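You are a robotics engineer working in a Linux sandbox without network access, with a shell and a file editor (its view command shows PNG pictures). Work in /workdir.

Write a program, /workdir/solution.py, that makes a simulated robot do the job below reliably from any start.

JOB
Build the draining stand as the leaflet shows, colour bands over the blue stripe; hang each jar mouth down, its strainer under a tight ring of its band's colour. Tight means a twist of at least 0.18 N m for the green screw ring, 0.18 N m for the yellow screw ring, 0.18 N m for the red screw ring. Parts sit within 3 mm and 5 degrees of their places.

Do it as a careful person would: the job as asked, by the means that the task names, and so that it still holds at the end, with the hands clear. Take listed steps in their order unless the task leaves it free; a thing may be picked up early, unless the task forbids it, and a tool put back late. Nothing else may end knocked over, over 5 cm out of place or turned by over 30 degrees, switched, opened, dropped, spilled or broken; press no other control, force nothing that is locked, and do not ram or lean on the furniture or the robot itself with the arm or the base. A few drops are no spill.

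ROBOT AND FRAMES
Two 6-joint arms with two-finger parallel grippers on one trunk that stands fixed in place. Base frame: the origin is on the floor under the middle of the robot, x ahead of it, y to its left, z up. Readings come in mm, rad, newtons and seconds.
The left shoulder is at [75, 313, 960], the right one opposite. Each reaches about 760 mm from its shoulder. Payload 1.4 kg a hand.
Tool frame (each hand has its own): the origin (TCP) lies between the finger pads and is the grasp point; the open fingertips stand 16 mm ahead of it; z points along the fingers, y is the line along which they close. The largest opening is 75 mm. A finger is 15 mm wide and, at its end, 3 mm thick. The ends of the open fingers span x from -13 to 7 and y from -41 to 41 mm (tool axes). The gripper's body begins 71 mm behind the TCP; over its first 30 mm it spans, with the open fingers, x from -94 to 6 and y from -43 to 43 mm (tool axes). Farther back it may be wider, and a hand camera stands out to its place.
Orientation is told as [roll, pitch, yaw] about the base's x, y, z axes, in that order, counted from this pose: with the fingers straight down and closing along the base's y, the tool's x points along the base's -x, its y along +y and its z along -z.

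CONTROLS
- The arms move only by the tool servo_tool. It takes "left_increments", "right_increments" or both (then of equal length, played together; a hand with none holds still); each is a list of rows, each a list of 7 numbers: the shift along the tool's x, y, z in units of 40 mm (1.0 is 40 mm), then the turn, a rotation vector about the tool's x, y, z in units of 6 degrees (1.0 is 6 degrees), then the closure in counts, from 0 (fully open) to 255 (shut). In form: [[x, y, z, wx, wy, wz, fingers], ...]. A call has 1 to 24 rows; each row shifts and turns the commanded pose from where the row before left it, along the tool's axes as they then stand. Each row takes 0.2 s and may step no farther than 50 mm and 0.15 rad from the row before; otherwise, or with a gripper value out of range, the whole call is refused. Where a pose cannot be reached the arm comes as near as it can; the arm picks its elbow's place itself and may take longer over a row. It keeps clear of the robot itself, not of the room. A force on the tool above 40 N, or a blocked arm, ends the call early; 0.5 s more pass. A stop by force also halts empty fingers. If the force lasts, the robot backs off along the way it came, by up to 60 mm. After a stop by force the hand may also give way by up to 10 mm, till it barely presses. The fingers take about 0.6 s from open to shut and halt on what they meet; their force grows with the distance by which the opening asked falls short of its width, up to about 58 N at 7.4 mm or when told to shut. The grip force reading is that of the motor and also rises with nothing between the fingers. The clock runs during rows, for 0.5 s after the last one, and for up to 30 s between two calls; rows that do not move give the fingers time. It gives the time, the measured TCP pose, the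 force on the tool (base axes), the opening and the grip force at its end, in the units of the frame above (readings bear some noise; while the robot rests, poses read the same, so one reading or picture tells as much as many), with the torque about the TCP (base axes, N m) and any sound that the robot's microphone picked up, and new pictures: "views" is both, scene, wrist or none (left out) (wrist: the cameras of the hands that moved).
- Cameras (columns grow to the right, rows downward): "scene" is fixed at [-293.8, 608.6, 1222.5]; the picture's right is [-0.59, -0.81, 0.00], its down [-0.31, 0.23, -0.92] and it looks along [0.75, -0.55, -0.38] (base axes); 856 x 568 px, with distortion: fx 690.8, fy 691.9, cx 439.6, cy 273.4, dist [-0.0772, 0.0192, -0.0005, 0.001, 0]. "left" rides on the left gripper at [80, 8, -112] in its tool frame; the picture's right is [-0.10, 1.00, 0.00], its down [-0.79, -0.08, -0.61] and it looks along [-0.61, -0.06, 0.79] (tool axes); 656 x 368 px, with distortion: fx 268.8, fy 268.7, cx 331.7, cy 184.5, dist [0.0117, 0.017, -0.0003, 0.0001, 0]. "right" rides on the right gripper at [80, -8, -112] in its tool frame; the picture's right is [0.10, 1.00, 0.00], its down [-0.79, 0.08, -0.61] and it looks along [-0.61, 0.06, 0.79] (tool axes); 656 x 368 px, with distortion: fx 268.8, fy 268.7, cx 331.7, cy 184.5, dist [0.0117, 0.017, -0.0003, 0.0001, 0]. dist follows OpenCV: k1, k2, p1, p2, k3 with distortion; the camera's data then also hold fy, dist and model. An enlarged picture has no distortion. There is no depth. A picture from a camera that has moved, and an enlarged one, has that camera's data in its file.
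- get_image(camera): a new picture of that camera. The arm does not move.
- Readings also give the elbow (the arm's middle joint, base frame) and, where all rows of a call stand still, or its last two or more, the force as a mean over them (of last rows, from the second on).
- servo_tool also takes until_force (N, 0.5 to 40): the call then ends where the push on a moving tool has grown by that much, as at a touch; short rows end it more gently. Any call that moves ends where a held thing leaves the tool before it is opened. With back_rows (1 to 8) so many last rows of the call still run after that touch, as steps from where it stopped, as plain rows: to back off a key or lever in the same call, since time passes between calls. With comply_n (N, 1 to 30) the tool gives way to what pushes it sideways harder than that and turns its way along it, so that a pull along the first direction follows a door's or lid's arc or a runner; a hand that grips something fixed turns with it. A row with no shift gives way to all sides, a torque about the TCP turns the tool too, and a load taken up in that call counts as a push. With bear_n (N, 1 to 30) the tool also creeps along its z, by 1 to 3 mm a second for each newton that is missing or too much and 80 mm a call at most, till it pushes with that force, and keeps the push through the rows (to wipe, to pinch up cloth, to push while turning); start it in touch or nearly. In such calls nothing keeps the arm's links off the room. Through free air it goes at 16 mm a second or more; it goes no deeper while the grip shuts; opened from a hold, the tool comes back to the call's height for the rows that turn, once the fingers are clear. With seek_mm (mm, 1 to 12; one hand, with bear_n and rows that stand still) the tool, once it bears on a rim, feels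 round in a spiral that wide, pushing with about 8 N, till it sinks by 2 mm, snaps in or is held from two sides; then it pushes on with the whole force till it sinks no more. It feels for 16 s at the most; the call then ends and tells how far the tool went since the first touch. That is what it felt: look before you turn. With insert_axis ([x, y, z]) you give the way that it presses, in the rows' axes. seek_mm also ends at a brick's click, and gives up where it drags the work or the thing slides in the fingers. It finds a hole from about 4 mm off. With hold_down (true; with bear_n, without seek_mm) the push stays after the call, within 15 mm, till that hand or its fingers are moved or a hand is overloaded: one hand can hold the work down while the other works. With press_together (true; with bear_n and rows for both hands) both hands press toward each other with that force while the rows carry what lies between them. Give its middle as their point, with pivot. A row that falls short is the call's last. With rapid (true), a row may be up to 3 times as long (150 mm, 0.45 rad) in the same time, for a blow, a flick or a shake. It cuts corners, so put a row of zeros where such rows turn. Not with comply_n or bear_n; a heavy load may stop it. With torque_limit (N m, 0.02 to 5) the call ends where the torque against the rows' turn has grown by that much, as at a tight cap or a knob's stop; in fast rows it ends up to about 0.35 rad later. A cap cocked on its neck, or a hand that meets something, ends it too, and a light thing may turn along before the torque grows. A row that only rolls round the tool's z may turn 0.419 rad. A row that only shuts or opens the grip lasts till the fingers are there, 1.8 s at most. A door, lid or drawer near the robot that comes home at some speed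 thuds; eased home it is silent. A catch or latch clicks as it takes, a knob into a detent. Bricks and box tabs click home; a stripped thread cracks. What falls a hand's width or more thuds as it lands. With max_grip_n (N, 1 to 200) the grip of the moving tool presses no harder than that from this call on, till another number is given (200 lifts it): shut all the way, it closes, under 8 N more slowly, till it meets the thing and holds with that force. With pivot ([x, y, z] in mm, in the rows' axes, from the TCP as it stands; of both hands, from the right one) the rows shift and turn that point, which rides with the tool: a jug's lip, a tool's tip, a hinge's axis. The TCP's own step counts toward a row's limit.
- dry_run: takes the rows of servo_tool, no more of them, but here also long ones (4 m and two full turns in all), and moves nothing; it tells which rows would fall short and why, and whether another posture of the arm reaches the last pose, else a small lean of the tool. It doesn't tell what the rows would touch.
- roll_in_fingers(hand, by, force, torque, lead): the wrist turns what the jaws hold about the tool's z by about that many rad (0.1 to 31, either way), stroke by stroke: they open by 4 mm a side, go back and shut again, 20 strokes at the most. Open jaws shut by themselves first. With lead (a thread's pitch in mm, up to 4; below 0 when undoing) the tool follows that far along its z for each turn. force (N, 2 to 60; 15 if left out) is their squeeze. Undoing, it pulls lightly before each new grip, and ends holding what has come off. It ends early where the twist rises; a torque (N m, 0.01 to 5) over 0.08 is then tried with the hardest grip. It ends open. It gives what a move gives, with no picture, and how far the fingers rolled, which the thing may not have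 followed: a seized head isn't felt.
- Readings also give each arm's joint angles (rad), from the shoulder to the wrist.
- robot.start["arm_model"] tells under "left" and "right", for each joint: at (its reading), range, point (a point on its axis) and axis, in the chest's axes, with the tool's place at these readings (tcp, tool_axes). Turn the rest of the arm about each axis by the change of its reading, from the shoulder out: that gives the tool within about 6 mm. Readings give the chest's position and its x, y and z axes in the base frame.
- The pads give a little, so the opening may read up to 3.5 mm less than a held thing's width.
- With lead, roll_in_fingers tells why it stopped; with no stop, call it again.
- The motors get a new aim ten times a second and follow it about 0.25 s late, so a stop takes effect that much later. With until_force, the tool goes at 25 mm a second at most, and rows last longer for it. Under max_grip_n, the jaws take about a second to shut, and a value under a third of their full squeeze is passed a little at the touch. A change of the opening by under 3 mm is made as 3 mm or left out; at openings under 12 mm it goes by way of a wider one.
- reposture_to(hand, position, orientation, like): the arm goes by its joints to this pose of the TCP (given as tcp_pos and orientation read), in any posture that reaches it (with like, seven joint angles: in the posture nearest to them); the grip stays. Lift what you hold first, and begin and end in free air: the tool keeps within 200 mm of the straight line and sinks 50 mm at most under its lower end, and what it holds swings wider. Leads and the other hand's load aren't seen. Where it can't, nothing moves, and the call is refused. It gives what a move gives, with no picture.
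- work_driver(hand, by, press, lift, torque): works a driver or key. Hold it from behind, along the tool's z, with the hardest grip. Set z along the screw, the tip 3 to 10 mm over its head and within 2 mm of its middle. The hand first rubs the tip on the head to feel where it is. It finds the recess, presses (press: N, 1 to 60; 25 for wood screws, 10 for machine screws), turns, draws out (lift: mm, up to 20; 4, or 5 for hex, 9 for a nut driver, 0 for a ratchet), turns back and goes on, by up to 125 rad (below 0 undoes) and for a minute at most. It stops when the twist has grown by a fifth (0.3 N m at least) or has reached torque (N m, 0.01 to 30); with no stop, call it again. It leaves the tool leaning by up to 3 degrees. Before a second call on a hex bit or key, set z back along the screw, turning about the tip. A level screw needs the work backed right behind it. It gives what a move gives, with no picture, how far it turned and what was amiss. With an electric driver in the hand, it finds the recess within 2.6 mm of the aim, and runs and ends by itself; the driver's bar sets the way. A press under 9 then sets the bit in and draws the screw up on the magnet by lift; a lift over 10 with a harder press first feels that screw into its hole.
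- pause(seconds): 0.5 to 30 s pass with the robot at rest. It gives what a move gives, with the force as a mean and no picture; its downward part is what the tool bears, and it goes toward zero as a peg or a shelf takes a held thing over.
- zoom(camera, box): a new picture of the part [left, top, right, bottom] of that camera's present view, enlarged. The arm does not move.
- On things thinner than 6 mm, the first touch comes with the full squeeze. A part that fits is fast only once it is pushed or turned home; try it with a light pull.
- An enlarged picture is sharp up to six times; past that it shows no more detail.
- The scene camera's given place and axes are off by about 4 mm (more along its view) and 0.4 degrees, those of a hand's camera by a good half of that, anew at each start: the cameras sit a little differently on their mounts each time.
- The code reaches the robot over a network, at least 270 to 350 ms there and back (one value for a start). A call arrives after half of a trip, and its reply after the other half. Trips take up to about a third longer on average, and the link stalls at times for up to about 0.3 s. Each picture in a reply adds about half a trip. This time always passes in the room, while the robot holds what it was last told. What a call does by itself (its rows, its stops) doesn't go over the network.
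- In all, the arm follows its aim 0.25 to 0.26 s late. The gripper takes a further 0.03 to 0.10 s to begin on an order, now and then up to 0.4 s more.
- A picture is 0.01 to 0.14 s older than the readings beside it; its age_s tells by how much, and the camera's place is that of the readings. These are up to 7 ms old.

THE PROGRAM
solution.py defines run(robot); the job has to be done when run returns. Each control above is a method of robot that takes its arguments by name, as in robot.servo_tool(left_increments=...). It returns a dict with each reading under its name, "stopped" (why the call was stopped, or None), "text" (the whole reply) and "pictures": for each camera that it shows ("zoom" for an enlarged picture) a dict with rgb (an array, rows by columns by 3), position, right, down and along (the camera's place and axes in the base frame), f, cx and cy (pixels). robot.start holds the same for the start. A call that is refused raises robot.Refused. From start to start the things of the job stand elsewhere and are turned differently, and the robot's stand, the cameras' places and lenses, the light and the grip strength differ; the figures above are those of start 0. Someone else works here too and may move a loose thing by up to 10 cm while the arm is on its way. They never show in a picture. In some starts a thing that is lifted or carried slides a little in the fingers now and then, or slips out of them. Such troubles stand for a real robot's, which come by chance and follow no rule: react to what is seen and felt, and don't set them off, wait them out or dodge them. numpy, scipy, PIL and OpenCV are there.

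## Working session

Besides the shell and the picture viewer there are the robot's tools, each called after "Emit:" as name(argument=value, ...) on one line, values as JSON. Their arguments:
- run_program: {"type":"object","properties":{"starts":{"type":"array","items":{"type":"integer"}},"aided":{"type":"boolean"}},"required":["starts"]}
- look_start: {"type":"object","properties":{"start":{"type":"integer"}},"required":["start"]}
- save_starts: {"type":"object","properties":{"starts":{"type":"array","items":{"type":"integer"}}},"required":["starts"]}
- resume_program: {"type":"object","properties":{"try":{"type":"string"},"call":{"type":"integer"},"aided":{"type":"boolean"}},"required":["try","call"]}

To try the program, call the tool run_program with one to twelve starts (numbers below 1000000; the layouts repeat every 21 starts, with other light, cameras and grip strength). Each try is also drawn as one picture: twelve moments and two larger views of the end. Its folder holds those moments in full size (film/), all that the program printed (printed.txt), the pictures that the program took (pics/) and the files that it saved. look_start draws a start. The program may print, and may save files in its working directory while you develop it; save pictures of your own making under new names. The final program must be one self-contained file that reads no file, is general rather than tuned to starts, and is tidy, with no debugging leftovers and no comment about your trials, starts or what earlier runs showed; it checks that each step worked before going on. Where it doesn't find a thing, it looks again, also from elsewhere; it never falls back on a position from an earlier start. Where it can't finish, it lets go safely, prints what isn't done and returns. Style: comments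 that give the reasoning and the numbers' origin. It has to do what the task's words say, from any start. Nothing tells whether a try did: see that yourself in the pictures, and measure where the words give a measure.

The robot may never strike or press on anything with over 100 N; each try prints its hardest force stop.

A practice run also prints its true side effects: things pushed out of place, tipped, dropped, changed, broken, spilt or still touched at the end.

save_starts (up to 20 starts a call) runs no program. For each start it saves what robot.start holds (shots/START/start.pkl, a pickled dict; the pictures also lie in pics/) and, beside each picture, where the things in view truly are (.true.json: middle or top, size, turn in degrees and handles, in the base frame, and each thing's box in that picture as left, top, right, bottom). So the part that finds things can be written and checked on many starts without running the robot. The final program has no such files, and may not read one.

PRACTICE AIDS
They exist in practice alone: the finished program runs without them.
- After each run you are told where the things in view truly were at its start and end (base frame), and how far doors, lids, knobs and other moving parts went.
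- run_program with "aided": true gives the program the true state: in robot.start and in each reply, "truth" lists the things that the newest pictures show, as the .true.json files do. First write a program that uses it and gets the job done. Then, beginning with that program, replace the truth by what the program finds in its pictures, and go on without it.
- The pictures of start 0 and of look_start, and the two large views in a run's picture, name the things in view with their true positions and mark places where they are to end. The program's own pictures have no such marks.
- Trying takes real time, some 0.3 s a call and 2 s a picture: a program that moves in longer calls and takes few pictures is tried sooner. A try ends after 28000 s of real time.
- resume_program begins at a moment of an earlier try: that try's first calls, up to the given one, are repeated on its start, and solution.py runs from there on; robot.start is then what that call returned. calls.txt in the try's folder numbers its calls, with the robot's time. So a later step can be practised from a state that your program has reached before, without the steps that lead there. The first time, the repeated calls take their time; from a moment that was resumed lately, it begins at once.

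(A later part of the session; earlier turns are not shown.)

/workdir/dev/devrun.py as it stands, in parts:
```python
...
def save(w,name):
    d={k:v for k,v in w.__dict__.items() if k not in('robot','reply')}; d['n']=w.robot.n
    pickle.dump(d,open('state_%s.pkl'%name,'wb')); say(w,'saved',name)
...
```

View /workdir/view/a.png

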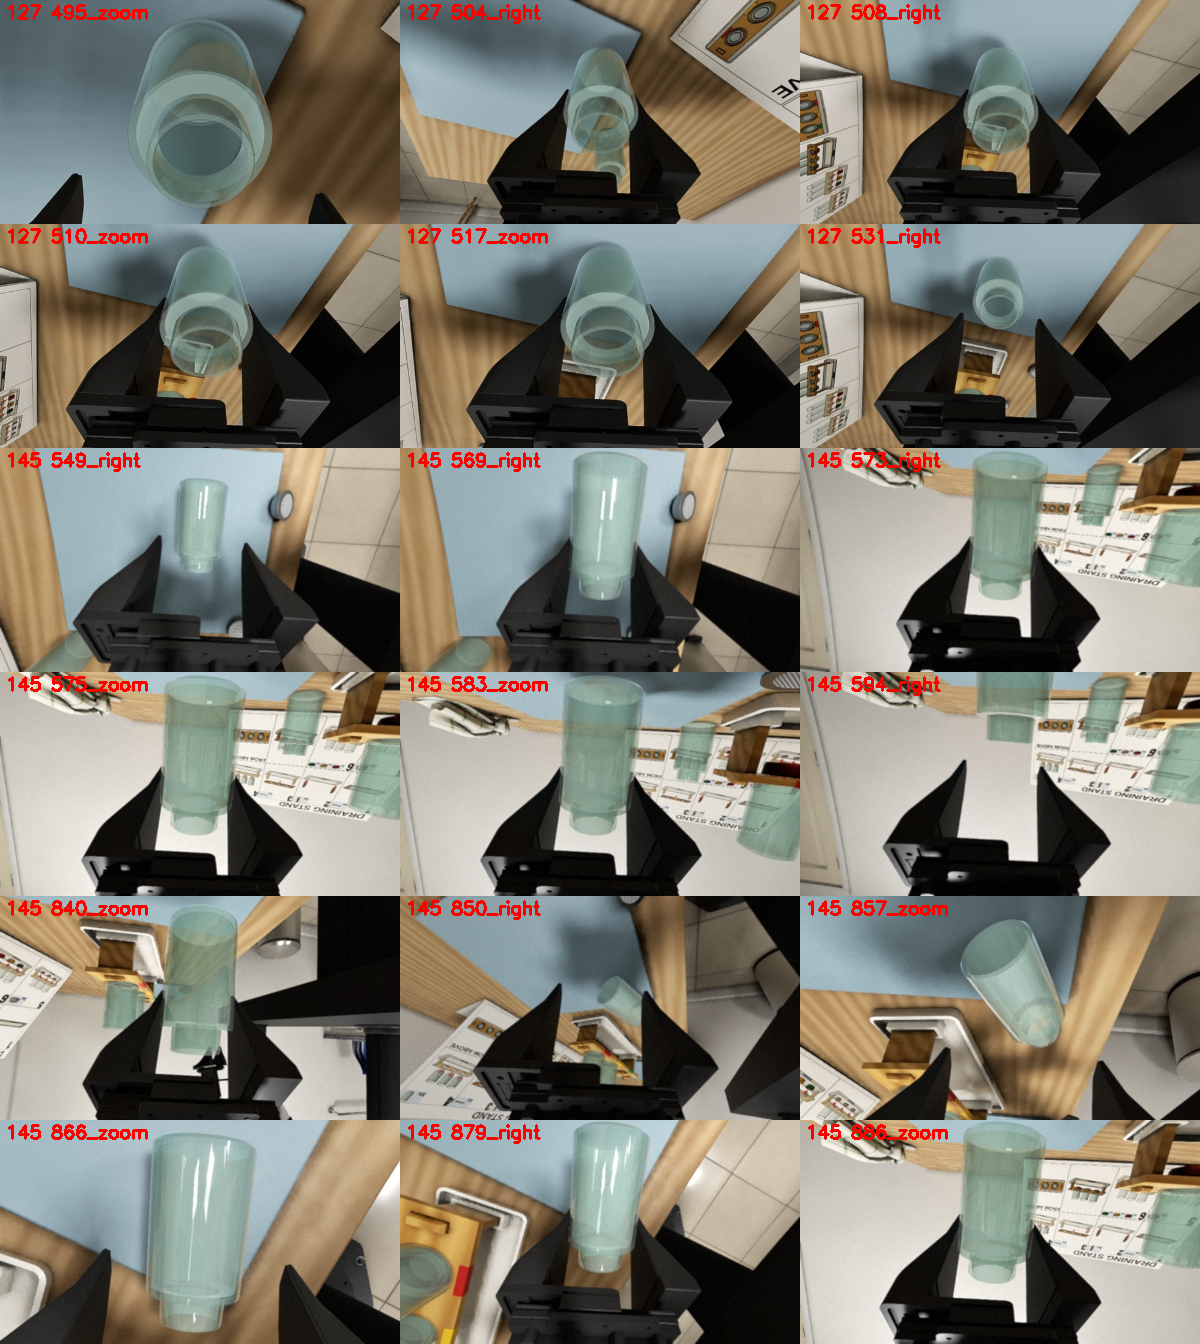

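```bash
cd /workdir; cmp solution.py dev/final_v2.py && echo same; wc -l solution.py; grep -n "open(\|np.load\|pickle\|imread\|imwrite\|truth" solution.py | head; ls; ls -d runs/* 2>/dev/null | tail -15
```

```text
same
2669 solution.py
dev
pics
runs
shots
solution.py
start0
survey
view
runs/030_start122
runs/030_start123
runs/030_start124
runs/033_start127
runs/033_start128
runs/033_start130
runs/033_start131
runs/033_start132
runs/033_start134
runs/033_start135
runs/033_start136
runs/033_start138
runs/033_start143
runs/033_start145
runs/033_start146
```

```bash
cd /workdir; grep -n -i "start [0-9]\|trial\|earlier run\|seen in\|runs showed\|debug\|TODO\|tries" solution.py | head -30; sed -n 1,80p solution.py
```

```text
865:        for seen in rounds:
990:    for seen in searches(views, [thing], others, rounds):
1002:    """Tries thousands of poses round the thing's, and keeps the one whose edges, all together, lie on the sharpest
1021:        trial, others = self.thing.copy(), [other for other in others if other is not self.thing]
1022:        sweep(trial, [self.view], others, uncertainty)
1023:        self.seen = refine(trial, [self.view], others, uncertainty, [(1, False), (0.6, False)])
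1024:        self.sureness = sum((seen.equations(1 / 3, MODEL_DOUBT)[0] for seen in self.seen), np.zeros((6, 6)))
1025:        self.pose = inverse(self.view.camera) @ trial.seen_from(self.view)
1680:TRIES = 1.3 * np.array([0 * X, 0 * X, X, -X, Y, -Y])  # where a part that doesn't go in is tried next
1796:            trial = Thing(thing.kind, T, thing.colour, thing.holder)
1798:                refine(trial, views, others, 3 * wide, colour_rounds(thing.shape))
1799:            sweep(trial, views, others, share * wide)
1800:            seen = refine(trial, views, others, wide / 2, [(1.5, False)] * 2)
1801:            return agreement(seen) - implausible(trial, others) + bonus, trial
1803:        def unproven(trial):
1805:            trial.base, trial.seat = thing.base, thing.seat
1806:            odd = displacement(thing, trial.pose) > MOVED or level and laid_flat(trial, others) is None
1807:            return odd and not thing.holder and len(sightings(views, [trial], others)) < 2
1827:        merit, trial = max(fits, key=lambda fit: fit[0] - 0.15 * unproven(fit[1]))
1828:        if not thing.holder and (merit < STILL_THERE - 0.03 * ("jar" in thing.kind) or unproven(trial)):
1830:        off = displacement(thing, trial.pose)
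1832:            uncertainty = IN_HAND if thing.holder else uncertainty_of(trial, others)
1833:            self.relocate(thing, trial.pose, thing.holder, uncertainty)
2102:        for offset in TRIES:
"""Builds the draining stand and hangs the three sprouting jars in it.

The hands' cameras first survey the table. Models of the parts are fitted to these pictures, which finds the parts
and calibrates the arms in one go. Then the legs go into the dish's sockets and the bar onto the legs, with its bands
on the side of the dish's stripe. Each jar gets its strainer and ring while it stands upright; one hand holds it while
the other screws the ring tight, and it is hung mouth down in the hole by the band of its ring's colour. Every step is
checked in new pictures, and after a mishap the program looks for what is amiss and begins that step again.
"""

import contextlib
import itertools

import cv2
import numpy as np
from scipy.sparse.csgraph import dijkstra
from scipy.spatial import ConvexHull
from scipy.spatial.transform import Rotation

cv2.setNumThreads(1)

# ----------------------------------------------------------------------------------------------------------------
# Geometry. Lengths are mm and angles rad. A pose is a 4 x 4 matrix; most helpers take stacks of them as well.
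# ----------------------------------------------------------------------------------------------------------------

DEG = np.pi / 180
X, Y, UP = np.eye(3)
DOWN = np.diag([-1.0, 1.0, -1.0])  # the tool's axes at orientation [0, 0, 0]


def norm(v):
    return np.sqrt((np.asarray(v, float) ** 2).sum(-1))


def unit(v):
    return v / (norm(v)[..., None] + 1e-12)


def cross(a, b):
    a, b = np.asarray(a), np.asarray(b)
    return a[..., [1, 2, 0]] * b[..., [2, 0, 1]] - a[..., [2, 0, 1]] * b[..., [1, 2, 0]]


def pose(place=(0, 0, 0), axes=np.eye(3)):
    place = np.asarray(place, float)
    T = np.zeros(np.broadcast_shapes(place.shape[:-1], axes.shape[:-2]) + (4, 4))
    T[..., :3, :3], T[..., :3, 3], T[..., 3, 3] = axes, place, 1
    return T


def turn(axis, angle):
    """The pose that turns about axis 0, 1 or 2."""
    angle = np.asarray(angle, float)
    i, j = (axis + 1) % 3, (axis + 2) % 3
    T = np.zeros(angle.shape + (4, 4))
    T[..., axis, axis] = T[..., 3, 3] = 1
    T[..., i, i] = T[..., j, j] = np.cos(angle)
    T[..., j, i], T[..., i, j] = np.sin(angle), -np.sin(angle)
    return T


def rotation(vector):
    return Rotation.from_rotvec(vector).as_matrix()


def rotation_vector(R):
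    return Rotation.from_matrix(R).as_rotvec()


def inverse(T):
    R = np.swapaxes(T[..., :3, :3], -1, -2)
    return pose(-(R @ T[..., :3, 3:])[..., 0], R)


def carry(T, points):
    """Points (n x 3) given in the frame T, told in the frame that T is given in."""
    return points @ np.swapaxes(T[..., :3, :3], -1, -2) + T[..., None, :3, 3]


def local(T, points):
    """The reverse of carry, for one pose."""
```

```bash
cd /workdir; ls view | head -80; ls start0 start0/pics; ls runs/033_start127; ls dev
```

```text
a.png
b.png
c.png
m_left.png
m_right.png
start0:
pics

start0/pics:
000_left.json
000_left.png
000_right.json
000_right.png
000_scene.json
000_scene.png
calls.txt
film
film.png
pics
printed.txt
solution.py
__pycache__
a.py
boxpnp.py
build.py
cal1.py
cal1_0.pkl
cal1_14.pkl
cal1_8.pkl
cal1_9.pkl
cal2.py
cal2_0.pkl
cal2_14.pkl
cal2_8.pkl
cal2_9.pkl
cal3.py
cal4.py
cal5.py
devrun.py
dims.py
dims2.py
e1.py
e2.py
e3.py
ed.py
eng.py
est
final_v1.py
final_v2.py
grip_view.py
guard.pkl
guard2.pkl
guardx.pkl
h1.txt
h2.txt
head.txt
k2.py
kin.py
lagplot.py
lagv.py
lg.py
lib.py
meas.py
mock.py
mont.py
o1.txt
o2.txt
off.py
rc.py
rig.py
rl.py
scan.py
sheet.py
show.py
src
src_bak1
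src_bak2
src_bak3
src_bak4
src_bak5
src_bak6
src_v1
src_v2
stepplot.py
stub.py
survey.pkl
survey_design.py
t1.py
t2.py
t3.py
t4.py
t5.py
t_114.py
t_114b.py
t_114c.py
t_114d.py
t_124.py
t_a.py
t_board.py
t_c.py
t_c2.py
t_col.py
t_dry.py
t_dry2.py
t_dry3.py
t_dry4.py
t_dry5.py
t_dry6.py
t_e.py
t_false.py
t_find.py
t_first.py
t_fix.py
t_hand.py
t_held.py
t_hint.py
t_j.py
t_j2.py
t_j3.py
t_j4.py
t_k.py
t_leg.py
t_m.py
t_nf.py
t_r.py
t_s.py
t_sh.py
t_st.py
t_st2.py
t_sw.py
t_u.py
t_w.py
t_zoom.py
trace.txt
truecal.pkl
v.py
```

View /workdir/start0/pics/000_scene.png

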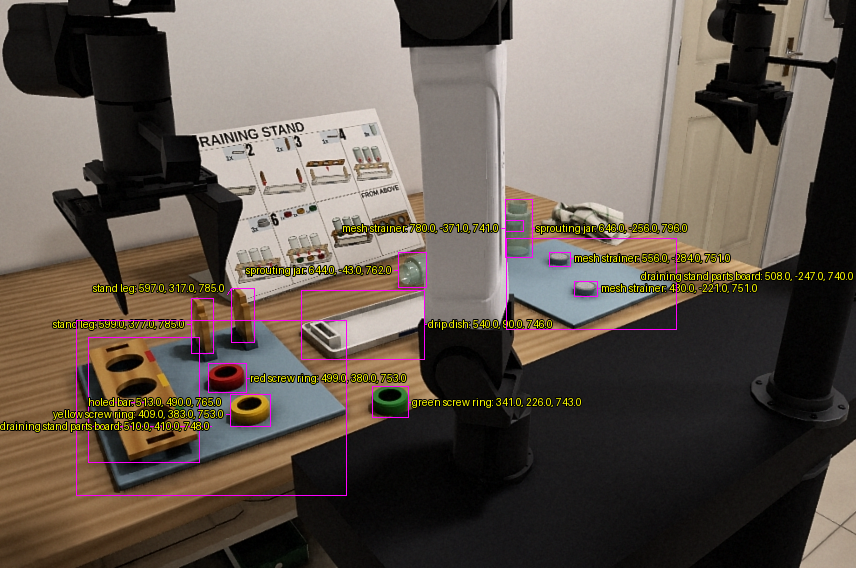

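```bash
cd /workdir; ls runs | head -20; find runs -name "*zoom*.png" | head -20; ls pics | head -20; ls survey | head
```

```text
003_start0
004_start0
005_start0
005_start14
005_start8
005_start9
006_start0
006_start2
006_start9
007_start0
008_start0
008_start1
008_start10
008_start11
008_start2
008_start3
008_start4
008_start5
008_start6
008_start7
runs/029_start42/pics/944_zoom.png
runs/029_start42/pics/705_zoom.png
runs/029_start42/pics/258_zoom.png
runs/029_start42/pics/475_zoom.png
runs/029_start42/pics/1113_zoom.png
runs/029_start42/pics/1044_zoom.png
runs/029_start42/pics/308_zoom.png
runs/029_start42/pics/665_zoom.png
runs/029_start42/pics/554_zoom.png
runs/029_start42/pics/226_zoom.png
runs/029_start42/pics/656_zoom.png
runs/029_start42/pics/057_zoom.png
runs/029_start42/pics/383_zoom.png
runs/029_start42/pics/873_zoom.png
runs/029_start42/pics/134_zoom.png
runs/029_start42/pics/044_zoom.png
runs/029_start42/pics/791_zoom.png
runs/029_start42/pics/109_zoom.png
runs/029_start42/pics/1016_zoom.png
runs/029_start42/pics/752_zoom.png
008_start0.pkl
008_start1.pkl
008_start10.pkl
008_start11.pkl
008_start2.pkl
008_start3.pkl
008_start4.pkl
008_start5.pkl
008_start6.pkl
008_start7.pkl
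```

```bash
cd /workdir; for d in runs/003_start0 runs/004_start0 runs/005_start0 runs/006_start0; do echo $d; ls $d $d/pics | tr '\n' ' '; echo; done; ls runs | tr '\n' ' '
```

```text
runs/003_start0
runs/003_start0: calls.txt film film.png pics printed.txt solution.py z_a.png z_b.png z_c.png z_d.png z_e.png z_f.png z_g.png  runs/003_start0/pics: 000_left.json 000_left.png 000_right.json 000_right.png 000_scene.json 000_scene.png 001_zoom.json 001_zoom.png 002_zoom.json 002_zoom.png 003_zoom.json 003_zoom.png 004_zoom.json 004_zoom.png 005_zoom.json 005_zoom.png 006_zoom.json 006_zoom.png 007_zoom.json 007_zoom.png 009_zoom.json 009_zoom.png 010_left.json 010_left.png 
runs/004_start0
runs/004_start0: calls.txt film film.png pics printed.txt solution.py  runs/004_start0/pics: 000_left.json 000_left.png 000_right.json 000_right.png 000_scene.json 000_scene.png 
runs/005_start0
runs/005_start0: calls.txt film film.png log.pkl pics printed.txt solution.py  runs/005_start0/pics: 000_left.json 000_left.png 000_right.json 000_right.png 000_scene.json 000_scene.png 001_left.json 001_left.png 003_left.json 003_left.png 005_left.json 005_left.png 006_left.json 006_left.png 008_left.json 008_left.png 010_left.json 010_left.png 013_left.json 013_left.png 016_left.json 016_left.png 017_left.json 017_left.png 019_left.json 019_left.png 021_left.json 021_left.png 022_left.json 022_left.png 024_left.json 024_left.png 027_left.json 027_left.png 028_left.json 028_left.png 031_left.json 031_left.png 034_left.json 034_left.png 035_left.json 035_left.png 037_left.json 037_left.png 038_left.json 038_left.png 040_left.json 040_left.png 041_left.json 041_left.png 044_left.json 044_left.png 046_right.json 046_right.png 047_right.json 047_right.png 049_right.json 049_right.png 052_right.json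 052_right.png 053_right.json 053_right.png 054_right.json 054_right.png 057_right.json 057_right.png 058_right.json 058_right.png 060_right.json 060_right.png 063_right.json 063_right.png 064_right.json 064_right.png 065_right.json 065_right.png 068_right.json 068_right.png 071_right.json 071_right.png 072_right.json 072_right.png 074_right.json 074_right.png 075_right.json 075_right.png 076_right.json 076_right.png 079_right.json 079_right.png 080_right.json 080_right.png 081_right.json 081_right.png 084_right.json 084_right.png 086_right.json 086_right.png 
runs/006_start0
runs/006_start0: calls.txt film film.png log.pkl pics printed.txt solution.py  runs/006_start0/pics: 000_left.json 000_left.png 000_right.json 000_right.png 000_scene.json 000_scene.png 001_left.json 001_left.png 002_zoom.json 002_zoom.png 005_left.json 005_left.png 007_left.json 007_left.png 008_zoom.json 008_zoom.png 009_left.json 009_left.png 011_left.json 011_left.png 013_zoom.json 013_zoom.png 018_left.json 018_left.png 020_zoom.json 020_zoom.png 024_left.json 024_left.png 026_zoom.json 026_zoom.png 
003_start0 004_start0 005_start0 005_start14 005_start8 005_start9 006_start0 006_start2 006_start9 007_start0 008_start0 008_start1 008_start10 008_start11 008_start2 008_start3 008_start4 008_start5 008_start6 008_start7 008_start8 008_start9 009_start0 010_start0 011_start0 012_start0 013_start0 014_start0 014_start12 014_start5 015_start0 015_start12 015_start5 016_start0 017_start0 018_start12 018_start13 018_start14 018_start15 018_start16 018_start17 018_start18 018_start19 018_start20 019_start1 019_start2 019_start3 019_start4 019_start5 019_start7 020_start3 021_start3 022_start0 022_start10 022_start11 022_start12 022_start13 022_start14 022_start16 022_start2 022_start3 022_start6 022_start8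 022_start9 023_start10 024_start10 025_start10 026_start0 026_start1 026_start10 026_start12 026_start14 026_start16 026_start2 026_start3 026_start4 026_start5 026_start6 026_start8 027_start12 027_start28 027_start30 027_start32 027_start34 027_start36 027_start38 027_start39 027_start4 027_start40 027_start41 027_start8 028_start12 028_start28 028_start34 028_start42 028_start44 028_start45 028_start47 028_start48 028_start52 028_start56 028_start58 028_start8 029_start12 029_start22 029_start23 029_start24 029_start25 029_start26 029_start27 029_start29 029_start31 029_start42 029_start47 029_start62 030_start105 030_start108 030_start112 030_start114 030_start116 030_start118 030_start119 030_start120 030_start121 030_start122 030_start123 030_start124 033_start127 033_start128 033_start130 033_start131 033_start132 033_start134 033_start135 033_start136 033_start138 033_start143 033_start145 033_start146 
```

View /workdir/runs/003_start0/pics/001_zoom.png

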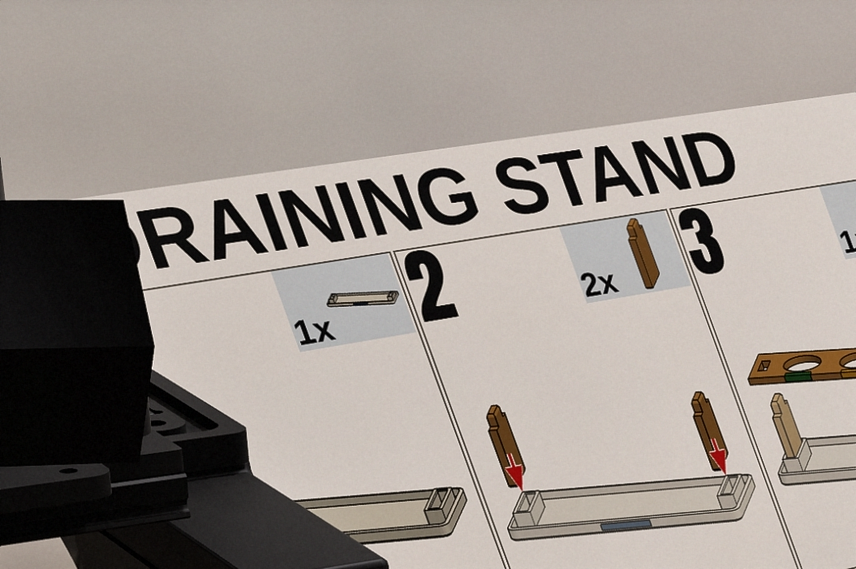

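```bash
cd /workdir; cat runs/003_start0/calls.txt; cat runs/003_start0/solution.py | head -40
```

```text
1 0.2 s zoom
2 1.2 s zoom
3 2.1 s zoom
4 3.1 s zoom
5 4.0 s zoom
6 4.9 s zoom
7 5.9 s zoom
8 6.8 s zoom
9 8.5 s servo_tool
10 9.1 s dry_run
import numpy as np, time
from PIL import Image
def run(robot):
    print([m for m in dir(robot) if not m.startswith('_')])
    t=time.time()
    for name,box in dict(a=(190,100,310,200),b=(290,100,410,200),c=(210,200,330,310),d=(310,180,430,280),e=(70,280,290,480),f=(290,250,430,370),g=(490,190,630,310)).items():
        r=robot.zoom(camera='scene',box=list(box))
        p=r['pictures']['zoom']
        print({k:(v if k!='rgb' else v.shape) for k,v in p.items()}, time.time()-t)
        Image.fromarray(p['rgb']).save('z_%s.png'%name)
    print(r['text'])
    r=robot.zoom(camera='left',box=[250,130,380,280])
    p=r['pictures']['zoom']
    print({k:(v if k!='rgb' else v.shape) for k,v in p.items()}, time.time()-t)
    r=robot.servo_tool(left_increments=[[0,0,0.5,0,0,0,0]]*3, views='wrist')
    print(r['text'], r.keys())
    r=robot.dry_run(left_increments=[[-10,0,0.5,0,0,0,0]]*2)
    print(r['text'], r.keys())
    import os, sys
    print(os.cpu_count(), sys.version)
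```

```bash
cd /workdir; python -c "
from PIL import Image
ims=[Image.open('runs/003_start0/pics/%03d_zoom.png'%i) for i in (2,3,4)]
W,H=ims[0].size
m=Image.new('RGB',(2*W,2*H))
for i,im in enumerate(ims): m.paste(im,((i%2)*W,(i//2)*H))
m.save('view/a.png')"
```

```text
(no output)
```

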